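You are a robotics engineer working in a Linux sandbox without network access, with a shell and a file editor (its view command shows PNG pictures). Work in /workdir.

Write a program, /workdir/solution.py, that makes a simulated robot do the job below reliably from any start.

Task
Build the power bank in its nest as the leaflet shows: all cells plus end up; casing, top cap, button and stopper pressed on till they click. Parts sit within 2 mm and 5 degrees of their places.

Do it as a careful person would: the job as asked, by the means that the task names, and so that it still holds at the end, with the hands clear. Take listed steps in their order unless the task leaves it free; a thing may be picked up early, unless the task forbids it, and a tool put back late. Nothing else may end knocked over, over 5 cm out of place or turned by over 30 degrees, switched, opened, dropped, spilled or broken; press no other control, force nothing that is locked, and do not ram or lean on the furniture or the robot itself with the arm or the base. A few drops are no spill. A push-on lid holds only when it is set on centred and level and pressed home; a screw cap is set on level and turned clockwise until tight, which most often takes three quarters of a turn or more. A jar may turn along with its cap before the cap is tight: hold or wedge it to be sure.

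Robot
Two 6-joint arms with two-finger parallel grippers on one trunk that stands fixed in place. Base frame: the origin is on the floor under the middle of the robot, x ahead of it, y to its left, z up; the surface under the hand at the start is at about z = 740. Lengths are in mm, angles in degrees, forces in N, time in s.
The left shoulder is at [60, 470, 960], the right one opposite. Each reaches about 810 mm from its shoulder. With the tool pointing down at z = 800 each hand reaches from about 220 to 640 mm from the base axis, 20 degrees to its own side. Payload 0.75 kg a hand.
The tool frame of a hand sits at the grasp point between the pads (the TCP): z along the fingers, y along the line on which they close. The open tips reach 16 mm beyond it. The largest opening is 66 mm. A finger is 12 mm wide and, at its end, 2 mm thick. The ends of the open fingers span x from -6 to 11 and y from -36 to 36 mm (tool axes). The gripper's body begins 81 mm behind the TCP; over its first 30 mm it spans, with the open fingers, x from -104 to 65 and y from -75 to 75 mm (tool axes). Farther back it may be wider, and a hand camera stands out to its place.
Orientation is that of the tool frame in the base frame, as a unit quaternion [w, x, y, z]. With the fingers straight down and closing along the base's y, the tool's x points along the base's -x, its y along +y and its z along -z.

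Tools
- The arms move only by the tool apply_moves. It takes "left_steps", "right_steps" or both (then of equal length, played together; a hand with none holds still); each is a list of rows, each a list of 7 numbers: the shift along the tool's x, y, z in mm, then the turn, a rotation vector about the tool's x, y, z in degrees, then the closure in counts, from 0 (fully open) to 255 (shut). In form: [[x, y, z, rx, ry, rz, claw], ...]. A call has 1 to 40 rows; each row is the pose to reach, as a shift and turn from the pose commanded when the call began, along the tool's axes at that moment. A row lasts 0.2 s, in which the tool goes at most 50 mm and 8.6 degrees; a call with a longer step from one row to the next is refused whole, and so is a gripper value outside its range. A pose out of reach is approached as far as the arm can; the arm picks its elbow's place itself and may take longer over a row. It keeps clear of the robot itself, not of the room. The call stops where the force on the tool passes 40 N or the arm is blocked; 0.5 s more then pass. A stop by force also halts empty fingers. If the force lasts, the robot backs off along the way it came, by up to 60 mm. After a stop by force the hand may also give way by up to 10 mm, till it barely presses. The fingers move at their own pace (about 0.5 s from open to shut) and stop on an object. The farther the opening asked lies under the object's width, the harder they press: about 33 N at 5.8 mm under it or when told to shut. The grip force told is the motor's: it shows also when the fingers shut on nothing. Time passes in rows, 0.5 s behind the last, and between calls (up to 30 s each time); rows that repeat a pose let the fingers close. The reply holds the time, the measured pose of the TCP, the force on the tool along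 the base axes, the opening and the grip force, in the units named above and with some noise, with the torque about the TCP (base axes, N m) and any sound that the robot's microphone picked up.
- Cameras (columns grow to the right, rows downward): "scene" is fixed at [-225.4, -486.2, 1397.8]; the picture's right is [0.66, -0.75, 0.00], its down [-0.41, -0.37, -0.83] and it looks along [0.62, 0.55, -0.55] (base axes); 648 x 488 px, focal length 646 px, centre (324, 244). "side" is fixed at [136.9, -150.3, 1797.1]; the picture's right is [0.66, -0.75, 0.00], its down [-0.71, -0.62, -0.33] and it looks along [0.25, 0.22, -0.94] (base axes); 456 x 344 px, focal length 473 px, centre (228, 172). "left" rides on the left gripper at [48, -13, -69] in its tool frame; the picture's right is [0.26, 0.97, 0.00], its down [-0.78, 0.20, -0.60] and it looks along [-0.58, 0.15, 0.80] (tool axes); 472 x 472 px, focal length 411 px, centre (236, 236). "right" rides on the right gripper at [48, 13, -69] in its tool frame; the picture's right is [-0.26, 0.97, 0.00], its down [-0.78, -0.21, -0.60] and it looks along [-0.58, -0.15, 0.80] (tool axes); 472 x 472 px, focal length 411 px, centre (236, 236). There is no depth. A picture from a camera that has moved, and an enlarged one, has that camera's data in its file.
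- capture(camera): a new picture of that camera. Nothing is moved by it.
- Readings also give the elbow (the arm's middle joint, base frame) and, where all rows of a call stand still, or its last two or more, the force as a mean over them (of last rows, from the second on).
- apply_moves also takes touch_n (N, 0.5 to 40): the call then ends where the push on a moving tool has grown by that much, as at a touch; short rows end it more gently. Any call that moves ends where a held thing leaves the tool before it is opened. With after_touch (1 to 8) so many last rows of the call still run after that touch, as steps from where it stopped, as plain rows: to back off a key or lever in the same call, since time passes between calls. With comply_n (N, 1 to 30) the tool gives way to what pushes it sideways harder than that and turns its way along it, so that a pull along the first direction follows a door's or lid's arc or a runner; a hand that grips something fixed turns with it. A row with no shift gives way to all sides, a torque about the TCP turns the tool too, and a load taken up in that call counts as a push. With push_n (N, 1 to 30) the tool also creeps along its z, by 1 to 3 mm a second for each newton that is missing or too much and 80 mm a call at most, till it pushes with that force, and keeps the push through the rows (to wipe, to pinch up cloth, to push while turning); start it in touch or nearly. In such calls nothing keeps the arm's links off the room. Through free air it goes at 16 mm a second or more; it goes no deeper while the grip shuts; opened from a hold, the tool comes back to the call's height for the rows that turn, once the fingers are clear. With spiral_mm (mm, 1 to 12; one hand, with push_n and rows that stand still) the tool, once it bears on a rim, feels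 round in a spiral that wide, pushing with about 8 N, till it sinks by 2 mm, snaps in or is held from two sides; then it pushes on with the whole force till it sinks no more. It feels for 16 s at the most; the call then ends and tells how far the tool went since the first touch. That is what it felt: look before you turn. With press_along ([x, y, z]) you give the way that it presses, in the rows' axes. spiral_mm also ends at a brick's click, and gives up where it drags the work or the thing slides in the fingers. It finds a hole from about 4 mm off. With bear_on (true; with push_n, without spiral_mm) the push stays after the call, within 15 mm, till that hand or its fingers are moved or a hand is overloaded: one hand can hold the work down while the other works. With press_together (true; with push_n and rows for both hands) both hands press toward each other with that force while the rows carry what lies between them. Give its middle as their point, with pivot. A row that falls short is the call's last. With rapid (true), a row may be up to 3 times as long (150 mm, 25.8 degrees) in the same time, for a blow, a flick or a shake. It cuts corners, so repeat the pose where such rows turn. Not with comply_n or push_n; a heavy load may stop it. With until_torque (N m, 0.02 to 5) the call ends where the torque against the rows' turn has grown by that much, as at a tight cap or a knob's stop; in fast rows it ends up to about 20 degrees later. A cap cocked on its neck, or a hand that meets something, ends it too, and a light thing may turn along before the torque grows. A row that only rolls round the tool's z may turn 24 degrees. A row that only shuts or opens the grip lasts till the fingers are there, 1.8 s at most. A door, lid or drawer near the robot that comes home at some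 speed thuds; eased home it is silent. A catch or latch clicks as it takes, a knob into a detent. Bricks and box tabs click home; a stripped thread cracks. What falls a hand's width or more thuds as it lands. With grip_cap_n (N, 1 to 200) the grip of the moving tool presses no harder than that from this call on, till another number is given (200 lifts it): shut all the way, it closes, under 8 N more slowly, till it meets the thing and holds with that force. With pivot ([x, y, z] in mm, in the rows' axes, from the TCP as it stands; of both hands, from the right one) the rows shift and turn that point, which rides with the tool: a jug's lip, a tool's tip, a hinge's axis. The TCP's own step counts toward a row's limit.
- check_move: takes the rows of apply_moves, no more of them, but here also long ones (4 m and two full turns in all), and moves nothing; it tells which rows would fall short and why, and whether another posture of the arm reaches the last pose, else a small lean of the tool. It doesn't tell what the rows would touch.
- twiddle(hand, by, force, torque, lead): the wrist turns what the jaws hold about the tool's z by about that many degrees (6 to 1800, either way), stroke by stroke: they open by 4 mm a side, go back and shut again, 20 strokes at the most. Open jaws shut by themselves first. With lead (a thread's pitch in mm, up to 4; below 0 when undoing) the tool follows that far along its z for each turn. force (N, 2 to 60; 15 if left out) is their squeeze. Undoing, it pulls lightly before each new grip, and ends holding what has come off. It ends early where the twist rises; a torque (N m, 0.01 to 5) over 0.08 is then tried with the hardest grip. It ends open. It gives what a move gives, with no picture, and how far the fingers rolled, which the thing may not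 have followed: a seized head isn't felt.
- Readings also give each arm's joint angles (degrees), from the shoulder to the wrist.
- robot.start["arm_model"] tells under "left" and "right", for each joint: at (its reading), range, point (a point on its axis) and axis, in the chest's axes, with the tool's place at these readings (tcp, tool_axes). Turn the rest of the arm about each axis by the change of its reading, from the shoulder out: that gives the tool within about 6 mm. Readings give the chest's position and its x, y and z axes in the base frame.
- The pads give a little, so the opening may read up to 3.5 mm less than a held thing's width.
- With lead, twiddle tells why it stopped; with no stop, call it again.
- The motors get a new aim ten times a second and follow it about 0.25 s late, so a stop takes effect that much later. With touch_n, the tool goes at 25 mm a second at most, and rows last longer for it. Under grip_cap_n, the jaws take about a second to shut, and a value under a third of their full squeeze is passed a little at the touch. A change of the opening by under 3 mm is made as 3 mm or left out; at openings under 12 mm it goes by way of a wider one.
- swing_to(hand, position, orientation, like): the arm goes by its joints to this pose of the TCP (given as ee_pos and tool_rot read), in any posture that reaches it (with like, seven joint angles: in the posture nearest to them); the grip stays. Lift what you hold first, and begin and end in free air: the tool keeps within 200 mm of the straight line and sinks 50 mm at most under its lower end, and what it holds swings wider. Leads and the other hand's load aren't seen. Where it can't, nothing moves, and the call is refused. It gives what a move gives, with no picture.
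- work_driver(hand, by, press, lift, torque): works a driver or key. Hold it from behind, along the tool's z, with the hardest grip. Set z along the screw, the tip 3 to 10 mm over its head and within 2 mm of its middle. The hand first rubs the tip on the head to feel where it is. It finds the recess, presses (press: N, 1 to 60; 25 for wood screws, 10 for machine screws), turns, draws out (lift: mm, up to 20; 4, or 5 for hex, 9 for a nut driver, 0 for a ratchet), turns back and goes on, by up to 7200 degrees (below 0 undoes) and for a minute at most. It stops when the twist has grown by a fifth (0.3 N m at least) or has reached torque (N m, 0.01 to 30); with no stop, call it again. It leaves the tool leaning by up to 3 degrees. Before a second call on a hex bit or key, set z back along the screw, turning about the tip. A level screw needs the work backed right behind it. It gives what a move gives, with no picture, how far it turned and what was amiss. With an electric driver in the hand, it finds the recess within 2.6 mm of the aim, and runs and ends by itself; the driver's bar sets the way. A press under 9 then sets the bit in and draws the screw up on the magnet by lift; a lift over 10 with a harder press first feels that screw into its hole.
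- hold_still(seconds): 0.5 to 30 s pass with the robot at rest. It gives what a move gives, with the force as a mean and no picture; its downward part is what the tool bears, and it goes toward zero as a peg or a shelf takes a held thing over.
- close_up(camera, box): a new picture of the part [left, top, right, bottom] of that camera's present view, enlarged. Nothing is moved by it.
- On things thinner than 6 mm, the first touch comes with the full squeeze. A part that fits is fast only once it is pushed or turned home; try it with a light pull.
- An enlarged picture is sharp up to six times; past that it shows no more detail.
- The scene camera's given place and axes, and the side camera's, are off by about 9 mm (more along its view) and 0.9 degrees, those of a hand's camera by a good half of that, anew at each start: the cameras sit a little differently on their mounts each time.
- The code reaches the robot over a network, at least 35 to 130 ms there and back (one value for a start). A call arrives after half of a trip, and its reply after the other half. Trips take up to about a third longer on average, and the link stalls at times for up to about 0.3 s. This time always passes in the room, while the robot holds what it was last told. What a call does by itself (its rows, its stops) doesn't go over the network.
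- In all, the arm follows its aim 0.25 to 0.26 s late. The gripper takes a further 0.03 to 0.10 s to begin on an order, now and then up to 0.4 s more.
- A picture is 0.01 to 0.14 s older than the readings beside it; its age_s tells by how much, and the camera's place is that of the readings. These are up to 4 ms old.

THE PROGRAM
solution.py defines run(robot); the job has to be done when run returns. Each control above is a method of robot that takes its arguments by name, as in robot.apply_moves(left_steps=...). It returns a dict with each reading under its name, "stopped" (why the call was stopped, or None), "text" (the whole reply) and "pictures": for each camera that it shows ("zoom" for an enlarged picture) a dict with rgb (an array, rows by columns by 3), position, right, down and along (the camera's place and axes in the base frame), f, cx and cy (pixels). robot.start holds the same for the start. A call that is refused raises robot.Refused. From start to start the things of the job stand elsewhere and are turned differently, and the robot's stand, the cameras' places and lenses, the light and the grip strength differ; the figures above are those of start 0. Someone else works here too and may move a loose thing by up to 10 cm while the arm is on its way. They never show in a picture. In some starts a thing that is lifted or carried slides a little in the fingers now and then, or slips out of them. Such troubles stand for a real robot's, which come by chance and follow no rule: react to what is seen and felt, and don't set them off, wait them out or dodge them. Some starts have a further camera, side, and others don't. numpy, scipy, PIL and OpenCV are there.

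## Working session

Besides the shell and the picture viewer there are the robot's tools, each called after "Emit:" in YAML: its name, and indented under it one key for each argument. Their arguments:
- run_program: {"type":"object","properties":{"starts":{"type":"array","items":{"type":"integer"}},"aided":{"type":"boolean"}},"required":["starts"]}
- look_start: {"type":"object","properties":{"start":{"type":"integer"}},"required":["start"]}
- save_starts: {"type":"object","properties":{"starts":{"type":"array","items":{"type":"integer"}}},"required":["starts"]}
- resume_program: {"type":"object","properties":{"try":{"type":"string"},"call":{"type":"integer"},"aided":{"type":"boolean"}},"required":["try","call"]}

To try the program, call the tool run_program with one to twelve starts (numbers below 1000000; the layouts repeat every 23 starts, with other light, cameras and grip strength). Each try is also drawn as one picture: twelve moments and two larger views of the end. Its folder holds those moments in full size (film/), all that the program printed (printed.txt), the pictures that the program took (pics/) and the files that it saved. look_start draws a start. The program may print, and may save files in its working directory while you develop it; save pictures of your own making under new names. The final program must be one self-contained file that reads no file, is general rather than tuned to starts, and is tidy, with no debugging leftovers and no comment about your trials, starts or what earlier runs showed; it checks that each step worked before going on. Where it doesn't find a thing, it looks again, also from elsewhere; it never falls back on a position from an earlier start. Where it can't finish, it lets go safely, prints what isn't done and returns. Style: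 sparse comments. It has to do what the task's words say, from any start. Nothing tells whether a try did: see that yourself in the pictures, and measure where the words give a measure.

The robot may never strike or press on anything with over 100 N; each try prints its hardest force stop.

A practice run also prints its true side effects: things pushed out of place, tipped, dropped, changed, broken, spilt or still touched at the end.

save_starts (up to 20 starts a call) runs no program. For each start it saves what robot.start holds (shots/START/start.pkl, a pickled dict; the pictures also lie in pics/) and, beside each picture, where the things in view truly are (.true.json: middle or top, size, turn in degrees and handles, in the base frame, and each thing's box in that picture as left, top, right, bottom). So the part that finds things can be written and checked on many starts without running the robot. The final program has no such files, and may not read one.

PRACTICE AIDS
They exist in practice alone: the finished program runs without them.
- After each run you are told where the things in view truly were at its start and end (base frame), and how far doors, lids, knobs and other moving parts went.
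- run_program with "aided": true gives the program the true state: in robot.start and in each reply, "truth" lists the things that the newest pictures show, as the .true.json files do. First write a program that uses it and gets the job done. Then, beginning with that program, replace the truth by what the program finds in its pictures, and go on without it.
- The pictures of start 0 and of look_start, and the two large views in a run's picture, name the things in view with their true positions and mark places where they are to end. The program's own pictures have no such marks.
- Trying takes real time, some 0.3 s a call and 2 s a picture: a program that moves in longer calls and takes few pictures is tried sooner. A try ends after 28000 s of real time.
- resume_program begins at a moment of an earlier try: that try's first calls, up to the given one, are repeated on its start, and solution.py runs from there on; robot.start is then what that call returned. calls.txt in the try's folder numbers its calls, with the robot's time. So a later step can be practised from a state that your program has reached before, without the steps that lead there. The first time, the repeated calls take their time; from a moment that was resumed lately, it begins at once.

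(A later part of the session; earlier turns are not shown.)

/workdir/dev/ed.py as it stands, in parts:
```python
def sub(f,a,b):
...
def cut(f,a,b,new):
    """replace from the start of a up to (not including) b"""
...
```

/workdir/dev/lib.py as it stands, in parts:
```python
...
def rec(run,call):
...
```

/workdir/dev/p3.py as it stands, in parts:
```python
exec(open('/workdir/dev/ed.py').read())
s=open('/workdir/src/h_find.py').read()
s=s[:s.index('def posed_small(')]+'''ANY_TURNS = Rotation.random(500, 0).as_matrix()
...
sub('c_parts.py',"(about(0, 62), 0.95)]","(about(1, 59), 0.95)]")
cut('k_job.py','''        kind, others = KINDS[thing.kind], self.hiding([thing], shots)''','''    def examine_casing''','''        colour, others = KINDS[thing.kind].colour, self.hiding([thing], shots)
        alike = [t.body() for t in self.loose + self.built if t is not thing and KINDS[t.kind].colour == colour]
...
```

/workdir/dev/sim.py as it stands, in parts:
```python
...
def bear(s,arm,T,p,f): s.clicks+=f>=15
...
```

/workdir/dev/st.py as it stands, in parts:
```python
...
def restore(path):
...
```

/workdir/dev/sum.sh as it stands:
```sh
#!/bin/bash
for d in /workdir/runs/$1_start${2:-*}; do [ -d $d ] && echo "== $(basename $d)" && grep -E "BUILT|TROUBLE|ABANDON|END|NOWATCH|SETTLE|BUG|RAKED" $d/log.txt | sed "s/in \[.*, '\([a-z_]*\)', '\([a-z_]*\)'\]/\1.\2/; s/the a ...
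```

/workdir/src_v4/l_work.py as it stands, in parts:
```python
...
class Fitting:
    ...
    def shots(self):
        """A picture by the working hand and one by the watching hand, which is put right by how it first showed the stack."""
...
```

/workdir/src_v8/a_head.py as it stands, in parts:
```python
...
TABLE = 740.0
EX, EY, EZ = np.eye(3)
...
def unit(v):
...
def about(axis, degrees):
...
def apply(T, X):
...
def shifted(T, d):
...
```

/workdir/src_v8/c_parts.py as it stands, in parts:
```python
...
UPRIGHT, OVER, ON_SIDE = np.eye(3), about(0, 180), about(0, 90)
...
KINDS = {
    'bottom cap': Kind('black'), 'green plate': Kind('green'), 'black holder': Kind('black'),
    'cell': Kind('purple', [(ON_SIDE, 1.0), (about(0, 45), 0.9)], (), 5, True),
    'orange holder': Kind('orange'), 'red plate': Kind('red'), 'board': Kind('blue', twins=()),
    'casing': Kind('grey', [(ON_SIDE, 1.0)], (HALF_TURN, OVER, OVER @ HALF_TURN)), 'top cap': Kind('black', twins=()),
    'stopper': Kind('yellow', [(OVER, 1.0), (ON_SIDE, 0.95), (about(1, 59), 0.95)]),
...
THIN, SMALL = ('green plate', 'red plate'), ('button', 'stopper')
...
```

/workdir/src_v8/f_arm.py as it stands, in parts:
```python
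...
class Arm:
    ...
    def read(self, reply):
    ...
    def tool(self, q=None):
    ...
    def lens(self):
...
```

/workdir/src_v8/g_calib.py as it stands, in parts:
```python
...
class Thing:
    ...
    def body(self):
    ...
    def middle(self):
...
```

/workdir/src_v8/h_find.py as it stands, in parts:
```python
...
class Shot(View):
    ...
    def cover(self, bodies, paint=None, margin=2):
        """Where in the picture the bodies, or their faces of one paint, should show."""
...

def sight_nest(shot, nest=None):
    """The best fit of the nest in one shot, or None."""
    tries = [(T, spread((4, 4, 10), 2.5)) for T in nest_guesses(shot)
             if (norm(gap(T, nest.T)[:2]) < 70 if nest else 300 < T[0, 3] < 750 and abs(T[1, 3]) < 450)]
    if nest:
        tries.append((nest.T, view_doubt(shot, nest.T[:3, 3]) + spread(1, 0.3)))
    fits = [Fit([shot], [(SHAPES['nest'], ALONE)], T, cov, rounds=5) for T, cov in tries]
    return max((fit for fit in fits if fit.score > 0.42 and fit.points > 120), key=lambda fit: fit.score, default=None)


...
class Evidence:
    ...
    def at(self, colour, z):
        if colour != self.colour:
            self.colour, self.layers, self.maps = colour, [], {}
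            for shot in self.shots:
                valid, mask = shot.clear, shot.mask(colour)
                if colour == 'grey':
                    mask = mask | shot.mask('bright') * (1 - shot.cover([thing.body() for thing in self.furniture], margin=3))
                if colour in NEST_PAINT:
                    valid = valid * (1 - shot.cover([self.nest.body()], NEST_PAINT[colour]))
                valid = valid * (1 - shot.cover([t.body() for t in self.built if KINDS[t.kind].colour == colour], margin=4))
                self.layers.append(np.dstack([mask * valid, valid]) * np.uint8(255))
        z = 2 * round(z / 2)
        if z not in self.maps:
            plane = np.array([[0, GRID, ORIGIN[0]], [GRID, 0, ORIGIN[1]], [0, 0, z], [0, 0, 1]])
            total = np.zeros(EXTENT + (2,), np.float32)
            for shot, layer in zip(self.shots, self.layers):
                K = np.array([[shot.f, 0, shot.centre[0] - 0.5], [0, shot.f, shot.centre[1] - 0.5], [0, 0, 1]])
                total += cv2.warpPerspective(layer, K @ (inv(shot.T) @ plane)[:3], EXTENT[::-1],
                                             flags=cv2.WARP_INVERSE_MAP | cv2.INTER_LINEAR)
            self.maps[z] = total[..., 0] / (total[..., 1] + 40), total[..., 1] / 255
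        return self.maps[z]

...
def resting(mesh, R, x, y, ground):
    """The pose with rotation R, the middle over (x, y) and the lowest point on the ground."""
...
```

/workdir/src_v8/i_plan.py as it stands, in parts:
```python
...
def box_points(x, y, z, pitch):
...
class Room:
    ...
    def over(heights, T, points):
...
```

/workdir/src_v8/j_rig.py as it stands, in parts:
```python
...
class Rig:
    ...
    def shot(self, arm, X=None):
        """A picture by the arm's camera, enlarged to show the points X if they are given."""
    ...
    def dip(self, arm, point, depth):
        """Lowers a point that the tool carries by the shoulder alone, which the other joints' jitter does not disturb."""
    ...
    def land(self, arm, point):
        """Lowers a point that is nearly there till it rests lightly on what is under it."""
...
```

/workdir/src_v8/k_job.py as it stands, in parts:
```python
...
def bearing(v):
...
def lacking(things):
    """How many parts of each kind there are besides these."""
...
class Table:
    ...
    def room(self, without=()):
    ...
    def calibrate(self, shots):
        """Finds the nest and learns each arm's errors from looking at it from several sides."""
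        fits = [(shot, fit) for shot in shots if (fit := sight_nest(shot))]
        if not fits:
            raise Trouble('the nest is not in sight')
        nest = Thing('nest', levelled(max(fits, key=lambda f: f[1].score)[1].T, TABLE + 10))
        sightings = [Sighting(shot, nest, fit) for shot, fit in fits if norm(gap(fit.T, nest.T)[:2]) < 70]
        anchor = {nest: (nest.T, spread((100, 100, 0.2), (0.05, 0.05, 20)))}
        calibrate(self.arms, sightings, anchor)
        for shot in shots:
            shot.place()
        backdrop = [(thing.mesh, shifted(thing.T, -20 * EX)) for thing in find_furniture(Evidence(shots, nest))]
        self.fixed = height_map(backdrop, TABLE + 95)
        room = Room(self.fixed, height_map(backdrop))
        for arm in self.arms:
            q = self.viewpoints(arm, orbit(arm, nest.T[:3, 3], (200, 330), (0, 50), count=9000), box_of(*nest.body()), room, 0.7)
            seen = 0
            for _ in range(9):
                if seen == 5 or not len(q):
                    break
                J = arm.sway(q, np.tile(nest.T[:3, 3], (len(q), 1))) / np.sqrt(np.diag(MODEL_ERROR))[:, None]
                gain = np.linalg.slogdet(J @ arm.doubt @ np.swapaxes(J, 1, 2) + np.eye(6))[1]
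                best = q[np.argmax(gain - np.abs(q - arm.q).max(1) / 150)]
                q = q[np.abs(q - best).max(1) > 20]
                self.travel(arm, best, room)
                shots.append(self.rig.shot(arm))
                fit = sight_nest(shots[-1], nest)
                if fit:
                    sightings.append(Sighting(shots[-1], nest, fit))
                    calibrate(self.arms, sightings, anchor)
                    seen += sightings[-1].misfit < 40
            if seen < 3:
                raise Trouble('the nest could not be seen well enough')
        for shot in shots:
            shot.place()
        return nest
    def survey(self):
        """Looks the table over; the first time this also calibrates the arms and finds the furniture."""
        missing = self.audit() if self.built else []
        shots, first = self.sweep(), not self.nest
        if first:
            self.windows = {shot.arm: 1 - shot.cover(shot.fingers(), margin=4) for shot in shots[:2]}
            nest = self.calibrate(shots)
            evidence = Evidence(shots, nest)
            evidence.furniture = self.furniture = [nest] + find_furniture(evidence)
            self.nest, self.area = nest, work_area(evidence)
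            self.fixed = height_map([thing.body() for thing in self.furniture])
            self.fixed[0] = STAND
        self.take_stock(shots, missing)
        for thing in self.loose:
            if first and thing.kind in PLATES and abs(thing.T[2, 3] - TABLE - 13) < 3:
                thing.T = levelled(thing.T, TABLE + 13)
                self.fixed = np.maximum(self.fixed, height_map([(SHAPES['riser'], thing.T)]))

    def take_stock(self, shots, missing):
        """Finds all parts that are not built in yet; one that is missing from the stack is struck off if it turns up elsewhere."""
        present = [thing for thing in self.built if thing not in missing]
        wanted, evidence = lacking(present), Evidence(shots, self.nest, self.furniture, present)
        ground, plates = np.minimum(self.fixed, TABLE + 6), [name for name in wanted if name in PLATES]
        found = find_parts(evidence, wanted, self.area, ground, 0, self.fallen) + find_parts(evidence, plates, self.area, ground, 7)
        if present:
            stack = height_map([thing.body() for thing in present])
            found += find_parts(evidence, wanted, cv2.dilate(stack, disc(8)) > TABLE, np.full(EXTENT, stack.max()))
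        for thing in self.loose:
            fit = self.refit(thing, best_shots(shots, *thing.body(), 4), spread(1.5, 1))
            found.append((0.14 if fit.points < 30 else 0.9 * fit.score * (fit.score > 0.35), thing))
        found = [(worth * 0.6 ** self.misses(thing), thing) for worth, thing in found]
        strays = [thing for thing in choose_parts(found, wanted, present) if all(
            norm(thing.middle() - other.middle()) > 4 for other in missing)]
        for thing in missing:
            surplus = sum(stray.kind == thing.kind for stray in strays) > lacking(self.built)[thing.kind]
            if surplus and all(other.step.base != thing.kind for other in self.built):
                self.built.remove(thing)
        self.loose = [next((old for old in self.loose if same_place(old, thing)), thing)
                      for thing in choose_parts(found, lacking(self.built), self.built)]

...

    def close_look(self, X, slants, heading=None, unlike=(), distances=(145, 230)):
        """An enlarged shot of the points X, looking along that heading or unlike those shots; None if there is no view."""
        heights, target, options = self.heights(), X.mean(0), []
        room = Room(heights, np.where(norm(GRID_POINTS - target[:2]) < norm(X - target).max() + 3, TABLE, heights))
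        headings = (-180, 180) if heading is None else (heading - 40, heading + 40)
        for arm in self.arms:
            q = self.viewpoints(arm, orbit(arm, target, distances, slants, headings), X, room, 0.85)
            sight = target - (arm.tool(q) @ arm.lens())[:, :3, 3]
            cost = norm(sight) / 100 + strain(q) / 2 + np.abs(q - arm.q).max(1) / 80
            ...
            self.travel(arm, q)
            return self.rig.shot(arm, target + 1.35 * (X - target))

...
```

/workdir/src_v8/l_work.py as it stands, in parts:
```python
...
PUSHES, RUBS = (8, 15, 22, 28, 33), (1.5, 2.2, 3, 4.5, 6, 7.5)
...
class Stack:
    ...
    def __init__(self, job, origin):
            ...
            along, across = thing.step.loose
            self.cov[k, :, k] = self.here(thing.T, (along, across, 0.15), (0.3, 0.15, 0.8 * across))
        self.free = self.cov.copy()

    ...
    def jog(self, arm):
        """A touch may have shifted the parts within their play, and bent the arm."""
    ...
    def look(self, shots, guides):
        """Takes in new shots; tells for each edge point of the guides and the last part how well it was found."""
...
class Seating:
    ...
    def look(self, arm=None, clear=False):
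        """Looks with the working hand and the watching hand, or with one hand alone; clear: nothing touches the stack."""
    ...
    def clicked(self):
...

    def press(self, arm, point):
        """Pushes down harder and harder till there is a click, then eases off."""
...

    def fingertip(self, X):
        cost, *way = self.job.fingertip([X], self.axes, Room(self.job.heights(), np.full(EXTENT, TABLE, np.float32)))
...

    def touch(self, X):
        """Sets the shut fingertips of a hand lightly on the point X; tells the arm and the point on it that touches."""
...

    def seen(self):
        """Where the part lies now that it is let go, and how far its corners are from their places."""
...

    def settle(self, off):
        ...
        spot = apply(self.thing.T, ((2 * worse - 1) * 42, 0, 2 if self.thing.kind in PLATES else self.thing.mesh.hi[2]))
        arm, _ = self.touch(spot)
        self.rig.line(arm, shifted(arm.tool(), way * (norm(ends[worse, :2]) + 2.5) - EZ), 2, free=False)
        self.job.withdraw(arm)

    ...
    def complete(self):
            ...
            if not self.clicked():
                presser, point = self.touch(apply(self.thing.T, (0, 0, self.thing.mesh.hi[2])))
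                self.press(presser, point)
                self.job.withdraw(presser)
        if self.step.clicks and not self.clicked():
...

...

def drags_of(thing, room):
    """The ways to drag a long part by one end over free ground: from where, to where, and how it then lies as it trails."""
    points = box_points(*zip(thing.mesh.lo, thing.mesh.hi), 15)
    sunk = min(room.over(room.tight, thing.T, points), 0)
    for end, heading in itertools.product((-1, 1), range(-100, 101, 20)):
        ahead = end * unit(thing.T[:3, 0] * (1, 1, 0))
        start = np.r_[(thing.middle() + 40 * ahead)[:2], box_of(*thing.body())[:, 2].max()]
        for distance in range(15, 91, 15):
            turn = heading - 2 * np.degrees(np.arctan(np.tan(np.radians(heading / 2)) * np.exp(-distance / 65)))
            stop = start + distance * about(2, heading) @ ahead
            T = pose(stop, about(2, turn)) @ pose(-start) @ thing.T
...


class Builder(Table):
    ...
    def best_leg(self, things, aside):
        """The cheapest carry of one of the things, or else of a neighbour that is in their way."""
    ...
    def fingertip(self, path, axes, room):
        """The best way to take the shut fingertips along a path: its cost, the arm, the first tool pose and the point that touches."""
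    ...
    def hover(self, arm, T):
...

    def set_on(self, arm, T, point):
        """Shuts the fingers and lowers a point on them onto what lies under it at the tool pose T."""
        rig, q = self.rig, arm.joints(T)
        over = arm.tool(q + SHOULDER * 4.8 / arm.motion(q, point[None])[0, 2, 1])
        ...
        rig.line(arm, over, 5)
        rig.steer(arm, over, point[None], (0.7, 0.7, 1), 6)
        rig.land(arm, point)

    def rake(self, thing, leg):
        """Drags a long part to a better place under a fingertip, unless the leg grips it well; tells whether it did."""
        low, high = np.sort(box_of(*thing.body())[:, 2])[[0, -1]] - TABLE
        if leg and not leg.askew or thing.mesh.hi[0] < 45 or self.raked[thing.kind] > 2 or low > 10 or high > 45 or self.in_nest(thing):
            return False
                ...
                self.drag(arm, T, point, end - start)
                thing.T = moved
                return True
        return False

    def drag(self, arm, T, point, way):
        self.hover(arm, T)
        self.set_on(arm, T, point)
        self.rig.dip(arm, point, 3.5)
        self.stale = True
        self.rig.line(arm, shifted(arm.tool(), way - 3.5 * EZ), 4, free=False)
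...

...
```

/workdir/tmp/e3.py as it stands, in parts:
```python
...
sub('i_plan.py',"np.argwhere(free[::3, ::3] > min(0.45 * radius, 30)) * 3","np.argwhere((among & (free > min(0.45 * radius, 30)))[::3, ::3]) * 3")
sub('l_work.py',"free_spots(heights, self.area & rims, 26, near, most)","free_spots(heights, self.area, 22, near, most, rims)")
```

```bash
cd /workdir; cat dev/ed.py; grep -n "^KINDS" -A32 src/c_parts.py; sed -n 1,140p src/i_plan.py
```

```text
def sub(f,a,b):
    f='/workdir/src/'+f if '/' not in f else f
    s=open(f).read(); assert s.count(a)==1,(f,s.count(a),a[:80]); open(f,'w').write(s.replace(a,b))
def cut(f,a,b,new):
    """replace from the start of a up to (not including) b"""
    f='/workdir/src/'+f if '/' not in f else f
    s=open(f).read(); assert s.count(a)==1,(f,s.count(a),a[:80]); i=s.index(a); j=s.index(b,i+1) if b else len(s); open(f,'w').write(s[:i]+new+s[j:])
135:KINDS = {
136-    'bottom cap': Kind('black'), 'green plate': Kind('green'), 'black holder': Kind('black'),
137-    'cell': Kind('purple', [(ON_SIDE, 1.0), (about(0, 45), 0.9)], (), 5, True),
138-    'orange holder': Kind('orange'), 'red plate': Kind('red'), 'board': Kind('blue', twins=()),
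139-    'casing': Kind('grey', [(ON_SIDE, 1.0)], (HALF_TURN, OVER, OVER @ HALF_TURN)), 'top cap': Kind('black', twins=()),
140-    'stopper': Kind('yellow', [(OVER, 1.0), (ON_SIDE, 0.95), (about(1, 59), 0.95)]),
141-    'button': Kind('green', [(OVER, 1.0), (ON_SIDE, 0.95), (about(0, 55), 0.95)], (), 1, True),
142-}
143-THIN, SMALL = ('green plate', 'red plate'), ('button', 'stopper')
144-PLATES, HOLDERS = (*THIN, 'board'), ('black holder', 'orange holder')
145-FLAT = (*PLATES, *HOLDERS, 'bottom cap', 'top cap')


# ---------------------------------------------------------------- grasps and room for the hand

REACH = 596.0
TIP = np.array([3.5, 0.0, 16.0])


def box_points(x, y, z, pitch):
    axes = [np.linspace(lo, hi, int(np.ceil((hi - lo) / pitch)) + 1) for lo, hi in (x, y, z)]
    X = np.array(list(itertools.product(*axes)))
    return X[((X == X.min(0)) | (X == X.max(0))).any(1)]


def finger_points(depths, pitch):
    points = []
    for z in depths:
        x0, x1, inner, outer = (np.interp(z, FINGER_SECTIONS[:, 0], column) for column in FINGER_SECTIONS.T[1:])
        points += [box_points((x0, x1), side, (z, z), pitch) for side in ((inner, outer), (-outer - 1e-3, -inner - 1e-3))]
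    return np.concatenate(points)


FINGER_ENDS, FINGER_ROOTS = finger_points((16, 11, 5, -2, -10, -19), 7), finger_points((-30, -44, -57), 20)
HAND_BODY = np.concatenate([box_points(*box, 22) for box in (
    ((-22, 35), (-78, 78), (-97, -68)), ((45, 69), (-27, 27), (-89, -67)), ((-112, -55), (-25, 25), (-141, -99)),
    ((-33, 33), (-33, 33), (-210, -120)))])


# Balls (centre and radius, in the tool frame) that hold the hand; the forearm's are added between elbow and wrist.
HAND_BALLS = np.array([(3, -30, 0, 22), (3, 30, 0, 22), (3, -38, -38, 32), (3, 38, -38, 32), (6, -55, -83, 38), (6, 55, -83, 38),
                       (6, 0, -90, 42), (57, 0, -78, 30), (-83, 0, -120, 44), (0, 0, -150, 50)], float)
BALL_RADII = np.r_[HAND_BALLS[:, 3], np.full(6, 58.0)]


def balls(arm, q):
    T, points, _ = chain(arm.shoulder, q)
    share = np.linspace(0, 1, 6)[:, None]
    return np.concatenate([apply(T, HAND_BALLS[:, :3]), points[..., 2:3, :] * share + points[..., 3:4, :] * (1 - share)], -2)


def between_arms(arm, q, other):
    """The room left between an arm at joint angles q and the other arm as it stands."""
    distance = norm(balls(arm, q)[..., None, :] - balls(other, other.q))
    return (distance - BALL_RADII - BALL_RADII[:, None]).min((-1, -2))


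def opened(points, opening):
    return points + np.sign(points[:, 1:2] + 1e-6) * EY * opening / 2


def disc(radius):
    return cv2.getStructuringElement(cv2.MORPH_ELLIPSE, (2 * radius + 1,) * 2)


class Room:
    """Height maps of what the hand has to keep off: a tight one for the fingertips, a wide one for the rest."""

    def __init__(self, heights, for_tips=None):
        self.tight = cv2.dilate(heights if for_tips is None else for_tips, disc(1))
        self.wide = cv2.dilate(heights, disc(5))

    @staticmethod
    def over(heights, T, points):
        if T.size > 16 * 1500:
            parts = np.array_split(T.reshape(-1, 4, 4), T.size // 16000 + 1)
            return np.concatenate([Room.over(heights, some, points) for some in parts]).reshape(T.shape[:-2])
        X = apply(T.astype(np.float32), points.astype(np.float32))
        return (X[..., 2] - heights[cell_of(X)]).min(-1)

    def for_tips(self, T, opening):
        return self.over(self.tight, T, opened(FINGER_ENDS, opening))

    def for_hand(self, T, opening):
        return self.over(self.wide, T, np.r_[opened(FINGER_ROOTS, opening), HAND_BODY])


def strain(q):
    """A cost for joint angles near the arm's limits; infinite beyond them."""
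    reach = np.sqrt(UPPER ** 2 + FOREARM ** 2 + 2 * UPPER * FOREARM * np.cos(np.radians(q[..., 2] - UPPER_LEAN)))
    spare = np.minimum(q - LOWER_LIMIT, UPPER_LIMIT - q)[..., [0, 1, 3, 4, 5]].min(-1)
    cost = (np.maximum(reach - 560, 0) / 36) ** 2 + (np.maximum(20 - spare, 0) / 15) ** 2 + (q[..., 3] / 90) ** 2
    return np.where((reach < REACH) & (spare > 4) & (q[..., 2] < UPPER_LIMIT[2] - 8), cost, np.inf)


class Grasp:
    """The tool's pose T in the part's frame, the width between the fingers, and how little this grasp is liked."""

    def __init__(self, point, R, bite, width, cost, last=True):
        self.T, self.width, self.cost, self.last = pose(point - R @ (TIP - bite * EZ), R), width, cost, last


# The tool points down and closes along y; a lean about y brings the camera over the part if it is positive.
FACINGS = (DOWN, HALF_TURN @ DOWN)
LEANS = np.arange(-45, 46, 5.0)
# For the long parts: the width, and how far over the underside the fingertips end, in order of liking.
HOLDS = {'bottom cap': (25, (5, 6.5)), 'green plate': (21.7, (-2.2, -3.4, 0.4)), 'black holder': (21.7, (4, 6.5)),
         'orange holder': (21.7, (2.5, 5)), 'red plate': (18.3, (-1.8, 0.4)),
         'top cap': (29, (3.5, 5.2)), 'casing': (28.4, (64,))}


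@functools.cache
def grasps_of(kind):
    grasps = []
    if kind in HOLDS:
        width, feet = HOLDS[kind]
        for facing, lean, along, (rank, foot) in itertools.product(FACINGS, LEANS, (0, -12, 12, -26, 26, -38, 38), enumerate(feet)):
            point = np.array([along, 0, foot + 5 * abs(np.sin(np.radians(lean)))])
            cost = 0.5 * ((lean - 15) / 35) ** 2 + (along / 22) ** 2 + 0.6 * rank
            cost += (kind in THIN and foot > 0) * (4 + (lean / 20) ** 2)
            grasps.append(Grasp(point, facing @ about(1, lean), 0, width, cost))
    if kind == 'board':
        # The board is held by one of its sockets.
        for facing, lean, (along, width, cost) in itertools.product(FACINGS, LEANS, ((-3, 3.8, 0), (-28, 6.35, 0.8))):
            point = np.array([along, 0, 4.2 + 5 * abs(np.sin(np.radians(lean)))])
            grasps.append(Grasp(point, facing @ about(1, lean), 0, width, cost + 0.5 * ((lean - 15) / 35) ** 2))
    if kind == 'casing':
        # A lying casing is pinched by a short wall, with one finger in its mouth.
        for end, side, facing, (slope, bite) in itertools.product(
                (UPRIGHT, OVER), (-1, 1), FACINGS, ((40, 5.0), (44, 4.2), (49, 3.4), (55, 2.6))):
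            for way in (-1, 1):
                R = end @ about(0, way * slope) @ about(2, 90) @ facing
                point = (0, 0, 41) + end @ (54.5 * side, 7.0 * way, 41 - bite)
                grasps.append(Grasp(point, R, 0, 1.1, (5 - bite) / 2, last=False))
    if kind == 'cell':
        for lean, (height, cost) in itertools.product(np.arange(-135, 136, 5.0), ((48, 0), (58, 0.4), (38, 0.5), (16, 1))):
            grasps.append(Grasp(height * EZ, DOWN @ about(1, lean), 3.5, 18, cost + 0.3 * ((lean - 10) / 45) ** 2 * (abs(lean) < 60)))
    if kind in SMALL:
        ways = [(0, 12.8)] if kind == 'button' else [(0, 10.1), (90, 17.1)]
        for (turn, width), lean, bite in itertools.product(ways, np.arange(-180, 180, 7.5), (2.0, 0.3, -1.2)):
            cost = 0.3 * min(((lean - 10) / 45) ** 2, 1.5) + 0.5 * (2 - bite) + turn / 60
            grasps.append(Grasp(8.6 * EZ, about(2, turn) @ DOWN @ about(1, lean), bite, width, cost))
    return grasps


def turning_grasps(kind):
    """Steeply leaning grasps near the ends of a long part that lies upside down."""
    mesh = SHAPES[kind]
    return [Grasp(np.array([along, 0, mesh.hi[2] - foot - 5 * abs(np.sin(np.radians(lean)))]), OVER @ facing @ about(1, lean),
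                  0, 2 * mesh.hi[1], abs(along) / 30 + foot / 4, last=False)
            for facing, lean, along, foot in itertools.product(FACINGS, (-52, -48, -45, 45, 48, 52), (-38, -24, 24, 38), (0.6, 3))
```

```bash
cd /workdir; dev/sum.sh 038 106; grep -E "STOCK|PICK|EXAMINED|TROUBLE" runs/038_start106/log.txt | tail -32 | cut -c1-200
```

```text
== 038_start106
[119]bot [177]gre [215]bla [247]cel [279]cel [314]cel [369]cel [435]cel [470]ora [502]red [539]boa [623]cas [679]top 
   [684] TROUBLE Lost('the button is not where it was') pick.lose
   [708] TROUBLE Lost('no button is in sight') in ['choose']
   [731] TROUBLE Lost('no button is in sight') in ['choose']
   [754] TROUBLE Lost('no button is in sight') in ['choose']
   [777] TROUBLE Lost('no button is in sight') in ['choose']
   [800] TROUBLE Lost('no button is in sight') in ['choose']
   [823] TROUBLE Lost('no button is in sight') in ['choose']
   [846] TROUBLE Lost('no button is in sight') in ['choose']
   [869] TROUBLE Lost('no button is in sight') in ['choose']
   [892] TROUBLE Lost('no button is in sight') in ['choose']
   [920] TROUBLE Lost('the button is not where it was') in ['choose', 'lose']
   [943] TROUBLE Lost('no button is in sight') in ['choose']
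   [943] END 13 sim 1298 real 2014
[395] PICK cell right cost 3.3 last at [ 3.   0.  46.2] z [ 0.87  0.   -0.5 ] 32.0 32.0
[435] PICK orange holder left cost 3.3 last at [0.  0.  5.4] z [-0.57  0.   -0.82] 35.7 35.7
[470] PICK red plate right cost 3.0 last at [ 0.   0.  -0.5] z [-0.26  0.   -0.97] 32.3 32.3
[502] PICK board right cost 2.9 last at [-3.   0.   5.1] z [-0.17  0.   -0.98] 17.8 17.8
[539] PICK casing left cost 5.7 ASIDE [342.  68. 740.] at [-54.5  -7.   77. ] z [ 0.   -0.64 -0.77] 15.1 15.1
[560] PICK casing right cost 2.6 last at [ 0.   0.  65.7] z [-0.34  0.   -0.94] 42.4 42.4
[623] PICK top cap right cost 3.1 last at [0.  0.  4.8] z [-0.26  0.   -0.97] 43.0 43.0
[679] PICK button right cost 3.0 last at [1.  0.  6.9] z [ 0.5   0.   -0.87] 26.8 26.8
[684] TROUBLE Lost('the button is not where it was') in ['fetch', 'pick', 'lose']
[708] STOCK 1 stopper [ 385 -262  751] 0
[708] TROUBLE Lost('no button is in sight') in ['choose']
[731] STOCK 1 stopper [ 385 -262  751] 0
[731] TROUBLE Lost('no button is in sight') in ['choose']
[754] STOCK 1 stopper [ 385 -262  751] 0
[754] TROUBLE Lost('no button is in sight') in ['choose']
[777] STOCK 1 stopper [ 385 -262  751] 0
[777] TROUBLE Lost('no button is in sight') in ['choose']
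[800] STOCK 1 stopper [ 385 -262  751] 0
[800] TROUBLE Lost('no button is in sight') in ['choose']
[823] STOCK 1 stopper [ 385 -262  751] 0
[823] TROUBLE Lost('no button is in sight') in ['choose']
[846] STOCK 1 stopper [ 385 -262  751] 0
[846] TROUBLE Lost('no button is in sight') in ['choose']
[869] STOCK 1 stopper [ 385 -262  751] 0
[869] TROUBLE Lost('no button is in sight') in ['choose']
[892] STOCK 1 stopper [ 385 -262  751] 0
[892] TROUBLE Lost('no button is in sight') in ['choose']
[915] STOCK 2 stopper [ 385 -262  751] 0; button [581 -52 748] 173
[920] EXAMINED button [579.5 -53.  746. ] yaw 176.0 tilt 90.0 TRUE [580, -47, 747] yaw 172 tilt 90
[920] TROUBLE Lost('the button is not where it was') in ['choose', 'lose']
[943] STOCK 1 stopper [ 385 -262  751] 0
[943] TROUBLE Lost('no button is in sight') in ['choose']
```

```bash
cd /workdir; cat > tmp/e1.py <<'EOF'
exec(open('/workdir/dev/ed.py').read())
sub('h_find.py',"def sight_nest(shot, nest=None):","def sight_nest(shot, nest=None, least=0.42):")
sub('h_find.py',"if fit.score > 0.42 and fit.points > 120)","if fit.score > least and fit.points > 120)")
sub('k_job.py',"if (fit := sight_nest(shot))]","if (fit := sight_nest(shot, least=max(0.48 - 0.06 * self.sweeps, 0.28)))]")
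sub('k_job.py',"""            for _ in range(9):
                if seen == 5""","""            for tried in range(10):
                if seen == 5""")
sub('k_job.py',"fit = sight_nest(shots[-1], nest)\n","fit = sight_nest(shots[-1], nest, max(0.42 - 0.04 * (tried - seen), 0.26))\n")
# hidden ground
sub('h_find.py',"""                valid = valid * (1 - shot.cover([t.body() for t in self.built if KINDS[t.kind].colour == colour], margin=4))
""","""                valid = valid * (1 - shot.cover([t.body() for t in self.built if KINDS[t.kind].colour == colour], margin=4))
                valid = valid * (mask | 1 - shot.cover([thing.body() for thing in self.built]))
""")
sub('k_job.py',"""        self.take_stock(shots, missing)
        for thing in self.loose:
""","""        self.take_stock(shots, missing)
        if self.built and lacking(self.loose + self.built):
            self.take_stock(shots + self.peek(), [thing for thing in missing if thing in self.built])
        for thing in self.loose:
""")
sub('k_job.py',"""    def take_stock(self, shots, missing):
""","""    def peek(self):
        \"\"\"Pictures from both sides of the ground that the stack hides.\"\"\"
        X = apply(self.nest.T, list(itertools.product((-50, 0, 50), (55, 110), (0,))))
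        views = [(bearing(self.nest.T[:3, 1]) + turn, slants) for turn in (-70, 70) for slants in ((0, 30), (30, 55))]
        return [shot for heading, slants in views if (shot := self.close_look(X, slants, heading, distances=(200, 340), enlarged=False))]

    def take_stock(self, shots, missing):
""")
sub('k_job.py',"""unlike=(), distances=(145, 230)):
        \"\"\"An enlarged shot of the points X,""","""unlike=(), distances=(145, 230), enlarged=True):
        \"\"\"A shot of the points X,""")
sub('k_job.py',"return self.rig.shot(arm, target + 1.35 * (X - target))","return self.rig.shot(arm, target + 1.35 * (X - target) if enlarged else None)")
# pressing
cut('l_work.py',"    def press(self, arm, point):","    def fingertip(self, X):",'''    def press(self, arm, point, forces=PUSHES):
        """Pushes down harder and harder till there is a click, then eases off."""
        start = arm.tool()
        with contextlib.suppress(Trouble):
            for force in forces:
                self.rig.bear(arm, shifted(start, (arm.tool() - start)[2, 3] * EZ), point, force)
                if self.clicked():
                    break
        self.rig.bear(arm, arm.tool(), point, 3)

''')
cut('l_work.py',"    def touch(self, X):","    def seen(self):",'''    def poise(self, X):
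        """Brings the shut fingertips of a hand just over the point X; tells the arm and the point on it that will touch."""
        job, (arm, T, point) = self.job, self.fingertip(X)
        job.hover(arm, T)
        self.look(arm)
        job.poise(arm, T, point)
        self.stack.jog(arm)
        return arm, point

''')
sub('l_work.py',"""        arm, _ = self.touch(spot)
""","""        arm, point = self.poise(spot)
        self.rig.land(arm, point)
""")
sub('l_work.py',"""                presser, point = self.touch(apply(self.thing.T, (0, 0, self.thing.mesh.hi[2])))
                self.press(presser, point)
""","""                presser, point = self.poise(apply(self.thing.T, (0, 0, self.thing.mesh.hi[2])))
                if self.thing.kind in SMALL:
                    self.rig.land(presser, point)
                    self.press(presser, point)
                else:
                    # Under a light push the cap would catch before it is all the way down.
                    self.press(presser, point, PUSHES[2:])
""")
sub('l_work.py',"""    def set_on(self, arm, T, point):
        \"\"\"Shuts the fingers and lowers a point on them onto what lies under it at the tool pose T.\"\"\"
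""","""    def poise(self, arm, T, point):
        \"\"\"Shuts the fingers and brings a point on them just over where it is at the tool pose T.\"\"\"
""")
sub('l_work.py',"""(0.7, 0.7, 1), 6)
        rig.land(arm, point)
""","""(0.7, 0.7, 1), 6)
""")
sub('l_work.py',"""        self.set_on(arm, T, point)
        self.rig.dip(arm, point, 3.5)
""","""        self.poise(arm, T, point)
        self.rig.land(arm, point)
        self.rig.dip(arm, point, 3.5)
""")
sub('l_work.py',"(along, across, 0.15), (0.3, 0.15, 0.8 * across))","(along, across, 0.45 if thing.kind == 'top cap' else 0.15), (0.3, 0.15, 0.8 * across))")
# raking short parts
cut('l_work.py',"def drags_of(thing, room):","            stop = start + distance",'''def drags_of(thing, room):
    """The ways to drag a part over free ground: from where, to where, and how it then lies; a long one trails by its end."""
    points, is_long = box_points(*zip(thing.mesh.lo, thing.mesh.hi), 15), thing.mesh.hi[0] > 45
    sunk = min(room.over(room.tight, thing.T, points), 0)
    for end, heading in itertools.product((-1, 1), range(-100, 101, 20)):
        ahead = end * (unit(thing.T[:3, 0] * (1, 1, 0)) if is_long else EX)
        start = np.r_[(thing.middle() + 40 * is_long * ahead)[:2], apply(thing.T, thing.mesh.skin)[:, 2].max()]
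        for distance in range(15, 91, 15):
            turn = is_long * (heading - 2 * np.degrees(np.arctan(np.tan(np.radians(heading / 2)) * np.exp(-distance / 65))))
''')
sub('l_work.py',"""        \"\"\"Drags a long part to a better place under a fingertip, unless the leg grips it well; tells whether it did.\"\"\"
""","""        \"\"\"Drags a part to a better place under a fingertip, unless the leg grips it well; tells whether it did.\"\"\"
""")
sub('l_work.py',"if leg and not leg.askew or thing.mesh.hi[0] < 45 or self.raked","if leg and (not leg.askew or thing.mesh.hi[0] < 45) or self.raked")
sub('l_work.py',"""                thing.T = moved
                return True
""","""                thing.T, thing.examined = moved, thing.kind not in SMALL
                return True
""")
EOF
python3 tmp/e1.py && dev/b.sh; cat dev/st.py; ls runs/038_start106/st | tail -8; cat dev/sim.py | head -120
```

```text
3156 solution.py
exec(open('/workdir/dev/lib.py').read())
import gzip
class _G(dict):
    pass
def restore(path):
    class U(pickle.Unpickler):
        def persistent_load(s,p): return {'c':lambda:globals()[p[1]],'r':lambda:None,'m':lambda:SHAPES[p[1]],'s':lambda:STEPS[p[1]],'z':lambda:None}[p[0]]()
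    return U(gzip.open(path)).load()
0800.pkl
0823.pkl
0846.pkl
0869.pkl
0892.pkl
0915.pkl
0920.pkl
0943.pkl
# control-flow / planning test with ideal kinematics and no vision
exec(open('/workdir/dev/lib.py').read())
import traceback
s=int(sys.argv[1]); A,S,T,nest,F,L=layout(s); st=survey(s)[0]
ev=Evidence(S,nest); ev.furniture=[nest]+[f for f in F if f.kind not in('riser','nest')]; AREA=work_area(ev)
class R:
    class Refused(Exception): pass
    def __init__(s):
        s.start=st; s.r=dict(st,text="",left_gripper_force=9,right_gripper_force=9); s.T={}; s.n=0; s.t=0; s.p=0
        for h in('left','right'):
            q=s.r[h+'_tool_rot']; s.T[h]=pose(s.r[h+'_ee_pos'],Rotation.from_quat(q[1:]+q[:1]).as_matrix())
    def put(s,h,T):
        s.T[h]=T; q=Rotation.from_matrix(T[:3,:3]).as_quat(); s.r[h+'_ee_pos']=list(T[:3,3]); s.r[h+'_tool_rot']=[q[3],*q[:3]]
        j=solve_joints(np.array([60,470 if h=='left' else -470,960.]),T); assert np.isfinite(j).all()
        s.r[h+'_joint angles']=list(np.insert(j*([-1,1,1,-1,1,-1] if h=='left' else 1),2,0))
    def swing_to(s,hand,position,orientation,like): s.put(hand,pose(position,Rotation.from_quat(np.roll(orientation,-1)).as_matrix())); return s.r
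    def apply_moves(s,left_steps=None,right_steps=None,**kw):
        s.n+=1; s.r=dict(s.r,stopped=None,time=s.t); s.t+=.5+.2*len(left_steps or right_steps)
        for h,rows in(('left',left_steps),('right',right_steps)):
            if rows is None: continue
            rows=np.array(rows); assert 1<=len(rows)<=40 and np.isfinite(rows).all()
            Ts=np.r_[[np.eye(4)],pose(rows[:,:3],rot(rows[:,3:6]))]; D=inv(Ts[:-1])@Ts[1:]
            assert norm(D[:,:3,3]).max()<=50 and norm(rotvec(D[:,:3,:3])).max()<=8.6
            s.put(h,s.T[h]@Ts[-1]); s.r[h+'_grip_width']=np.interp(rows[-1,6],CLAW_COUNTS[::-1],CLAW_WIDTHS[::-1]) or W[0]
        return s.r
    def capture(s,camera): s.p+=1; return s.r
    def close_up(s,camera,box): s.p+=1; return dict(s.r,pictures={'zoom':s.r['pictures'][camera]})
W=[0]
Arm.lead=lambda s,q,w:q+0; Arm.learn=lambda s,w:0
def fi(s,views,group,guess,cov,*a,**k): s.T,s.score,s.points=guess,.7,300
def slook(s,shots,guides):
    for a in s.job.arms:
        if a.load: s.job.sight_load(a,shots)
    return np.ones(200)
Stack.look=slook; Rig.land=lambda *a:0
Fit.__init__=fi; plus_sign=lambda *a:1; label_ink=lambda *a:1
def bear(s,arm,T,p,f): s.clicks+=f>=15
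Rig.bear=bear; Rig.push=lambda *a:0
def sv(j):
    if j.nest and j.raked and not any(o[0]=='!' for o in out): out.append('RAKE%s'%dict(j.raked)); return
    if j.nest: raise KeyboardInterrupt('resurvey')
    sh=j.sweep(); j.windows={x.arm:1-x.cover(x.fingers(),margin=4) for x in sh[:2]}; j.nest,j.area,j.loose=nest,AREA,L; j.furniture=[nest]+[f for f in F if f.kind!='nest']; j.fixed=height_map([t.body() for t in j.furniture]); j.fixed[0]=STAND
Table.survey=sv
_e=Table.examine_small
def es(j,t): pass
Table.examine_small=es
_p=Builder.pick; out=[]
def pk(j,l):
    W[0]=l.grasp.width; out.append('%s%s%s(%.0f)'%(l.thing.kind[:3]+l.thing.kind[-1],l.arm.name[0].upper(),('' if l.last else '*')+'~'*int(l.askew),l.cost)); _p(j,l)
Builder.pick=pk
_a=Builder.advance
def adv(j):
    try: _a(j)
    except Exception as e:
        out.append('!'+repr(e)+str([f.name for f in traceback.extract_tb(e.__traceback__)][-4:]))
        if not isinstance(e,Trouble): traceback.print_exc(); raise KeyboardInterrupt
        if sum(o[0]=='!' for o in out)>3: raise KeyboardInterrupt
        raise
Builder.advance=adv
r=R(); t=time.process_time()
try: run(r)
except KeyboardInterrupt as e: out.append('ABORT')
print(s,' '.join(out),'| calls',r.n,'sim %.0f'%r.t,'pics',r.p,'cpu %.0f'%(time.process_time()-t))
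```

```bash
cd /workdir; cat > tmp/t1.py <<'EOF'
exec(open('/workdir/dev/st.py').read())
import time
job=restore('runs/038_start106/st/0915.pkl')
b=[t for t in job.loose if t.kind=='button'][0]
b.T=resting(b.mesh,about(2,176)@ON_SIDE,579.5,-53,TABLE); b.examined=True
print(job.nest.T.round(2), b.middle())
t=time.time()
print('route',job.best_leg([b],False), time.time()-t)
job.drag=lambda arm,T,point,way: print('drag',arm.name,T[:3,3].round(),T[:3,2].round(2),way.round())
print(job.rake(b,None), b.middle(), time.time()-t)
l=job.best_leg([b],False); print(l and (l.cost,l.arm.name,l.last))
job.travel=lambda arm,q,room=None: (print('go',arm.name,(arm.tool(q)@arm.lens())[:3,3].round(),(arm.tool(q)@arm.lens())[:3,2].round(2)))
job.rig.shot=lambda arm,X=None: 1
print(job.peek())
EOF
OMP_NUM_THREADS=1 timeout 200 python3 tmp/t1.py 2>&1 | tail -20
```

```text
[[ -0.01   1.    -0.   489.79]
 [ -1.    -0.01   0.   -29.78]
 [  0.     0.     1.   750.  ]
 [  0.     0.     0.     1.  ]] [579.5 -53.  746.4]
route None 0.7185573577880859
False [579.5 -53.  746.4] 1.0795509815216064
None
go left [556.  47. 933.] [ 0.15 -0.14 -0.98]
go left [497.  98. 888.] [ 0.62 -0.55 -0.56]
go right [529. -89. 938.] [ 0.29  0.11 -0.95]
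go right [ 493. -123.  912.] [ 0.57  0.37 -0.73]
[1, 1, 1, 1]
```

```bash
cd /workdir; cat > tmp/t2.py <<'EOF'
exec(open('/workdir/dev/st.py').read())
import time,glob
job=restore('runs/038_start106/st/0685.pkl' if os.path.exists('runs/038_start106/st/0685.pkl') else 'runs/038_start106/st/0684.pkl')
calls=sorted(int(p[-8:-4]) for p in glob.glob('runs/038_start106/shots/*.pkl'))
for end in (708,731,754,777):
    cs=[c for c in calls if c<=end][-12:]
    shots=[rec('038_start106',c) for c in cs]
    print(type(shots[0]), cs)
    break
EOF
OMP_NUM_THREADS=1 timeout 200 python3 tmp/t2.py 2>&1 | tail -20; grep -n "def rec" -A22 dev/lib.py
```

```text
<class '__main__.Shot'> [692, 693, 695, 696, 698, 699, 701, 702, 704, 705, 707, 708]
26:def rectify(view,T,z,xr,yr,s,grid=5,g=0.6):
27-    u=(np.arange(xr[0]*s,xr[1]*s)+.5)/s; v=(np.arange(yr[1]*s,yr[0]*s,-1)-.5)/s
28-    X=apply(T,np.stack(np.broadcast_arrays(u[None],v[:,None],z),-1))
29-    q=(view.project(X)-.5).astype(np.float32)
30-    im=cv2.remap(np.ascontiguousarray(view.rgb[...,::-1]),q[...,0],q[...,1],cv2.INTER_CUBIC); im=(255*(im/255.)**g).astype(np.uint8); o=im.copy()
31-    for a in range(int(np.ceil(xr[0]/grid))*grid,int(xr[1]),grid):
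32-        x=int((a-xr[0])*s); cv2.line(o,(x,0),(x,9999),(0,0,255),1); [cv2.putText(k,str(a),(x+1,10),0,.35,(255,0,0),1) for k in(im,o)]
33-    for a in range(int(np.ceil(yr[0]/grid))*grid,int(yr[1]),grid):
34-        x=int((yr[1]-a)*s); cv2.line(o,(0,x),(9999,x),(0,0,255),1); [cv2.putText(k,str(a),(0,x-1),0,.35,(255,0,0),1) for k in(im,o)]
35-    return cv2.addWeighted(im,.75,o,.25,0)
36-I4=np.eye(4)
37-def survey(s):
38-    f=glob.glob('/workdir/runs/01[678]_start%d/survey.pkl'%s)[0]
39-    st,P,L=pickle.load(open(f,'rb'))
40-    for p in P: p['pic']['rgb']=cv2.imdecode(p['pic']['rgb'],1)
41-    return st,P
42-def shots_of(s):
43-    st,P=survey(s); A=[Arm(n,st) for n in('left','right')]; S=[]
44-    for p in P:
45-        k=int(p['arm']=='right'); A[k].q=p['q'][k]; A[k].width=p['w']; S.append(Shot(p['pic'],A[k])); S[-1].tag=p['tag']
46-    T={}
47-    for p in P:
48-        for t in p['truth']: T[(t['name'],tuple(t['centre']))]=t
--
83:def rec(run,call):
84-    d=pickle.load(open(glob.glob('/workdir/runs/%s/shots/%04d.pkl'%(run,call))[0],'rb'))
85-    v=Shot.__new__(Shot); v.rgb=cv2.imdecode(d['rgb'],1); v.f,v.centre,v.T=d['f'],d['centre'],d['T']; v.size=np.array(v.rgb.shape[1::-1])
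86-    F=[(m,T) for a in d['fingers'] for m,T in zip(FINGERS.values(),a)]; v.fingers=lambda:F; v.d=d; v.masks={}; v.balance=np.ones(3,np.float32)
87-    v.all=[(k,T) for k,T in d['things']+d['load']]
88-    v.near=lambda kind,X=None:min((T for k,T in v.all if k==kind),key=lambda T:norm(T[:3,3]-(X if X is not None else [T2 for k2,T2 in v.all if k2=='nest'][0][:3,3])))
89-    v.others=lambda T0:[(SHAPES[k],T) for k,T in v.all if T is not T0 and k not in('leaflet','box','narrow mat','riser') and norm(T[:3,3]-T0[:3,3])<130]
90-    return v
91-def wire(view,bodies,others,box,sc,g=.55):
92-    """magnified crop with thin model edges"""
93-    X,u,n,st,_=visible_edges(view,list(bodies),list(others),6000)
94-    x0,y0,x1,y1=map(int,box); im=np.ascontiguousarray(view.rgb[max(y0,0):y1,max(x0,0):x1,::-1]); im=cv2.resize((255*(im/255.)**g).astype(np.uint8),None,fx=sc,fy=sc,interpolation=cv2.INTER_CUBIC)
95-    for p in (u-(max(x0,0),max(y0,0)))*sc: cv2.circle(im,(int(p[0]),int(p[1])),1,(0,0,255),-1)
96-    return im
```

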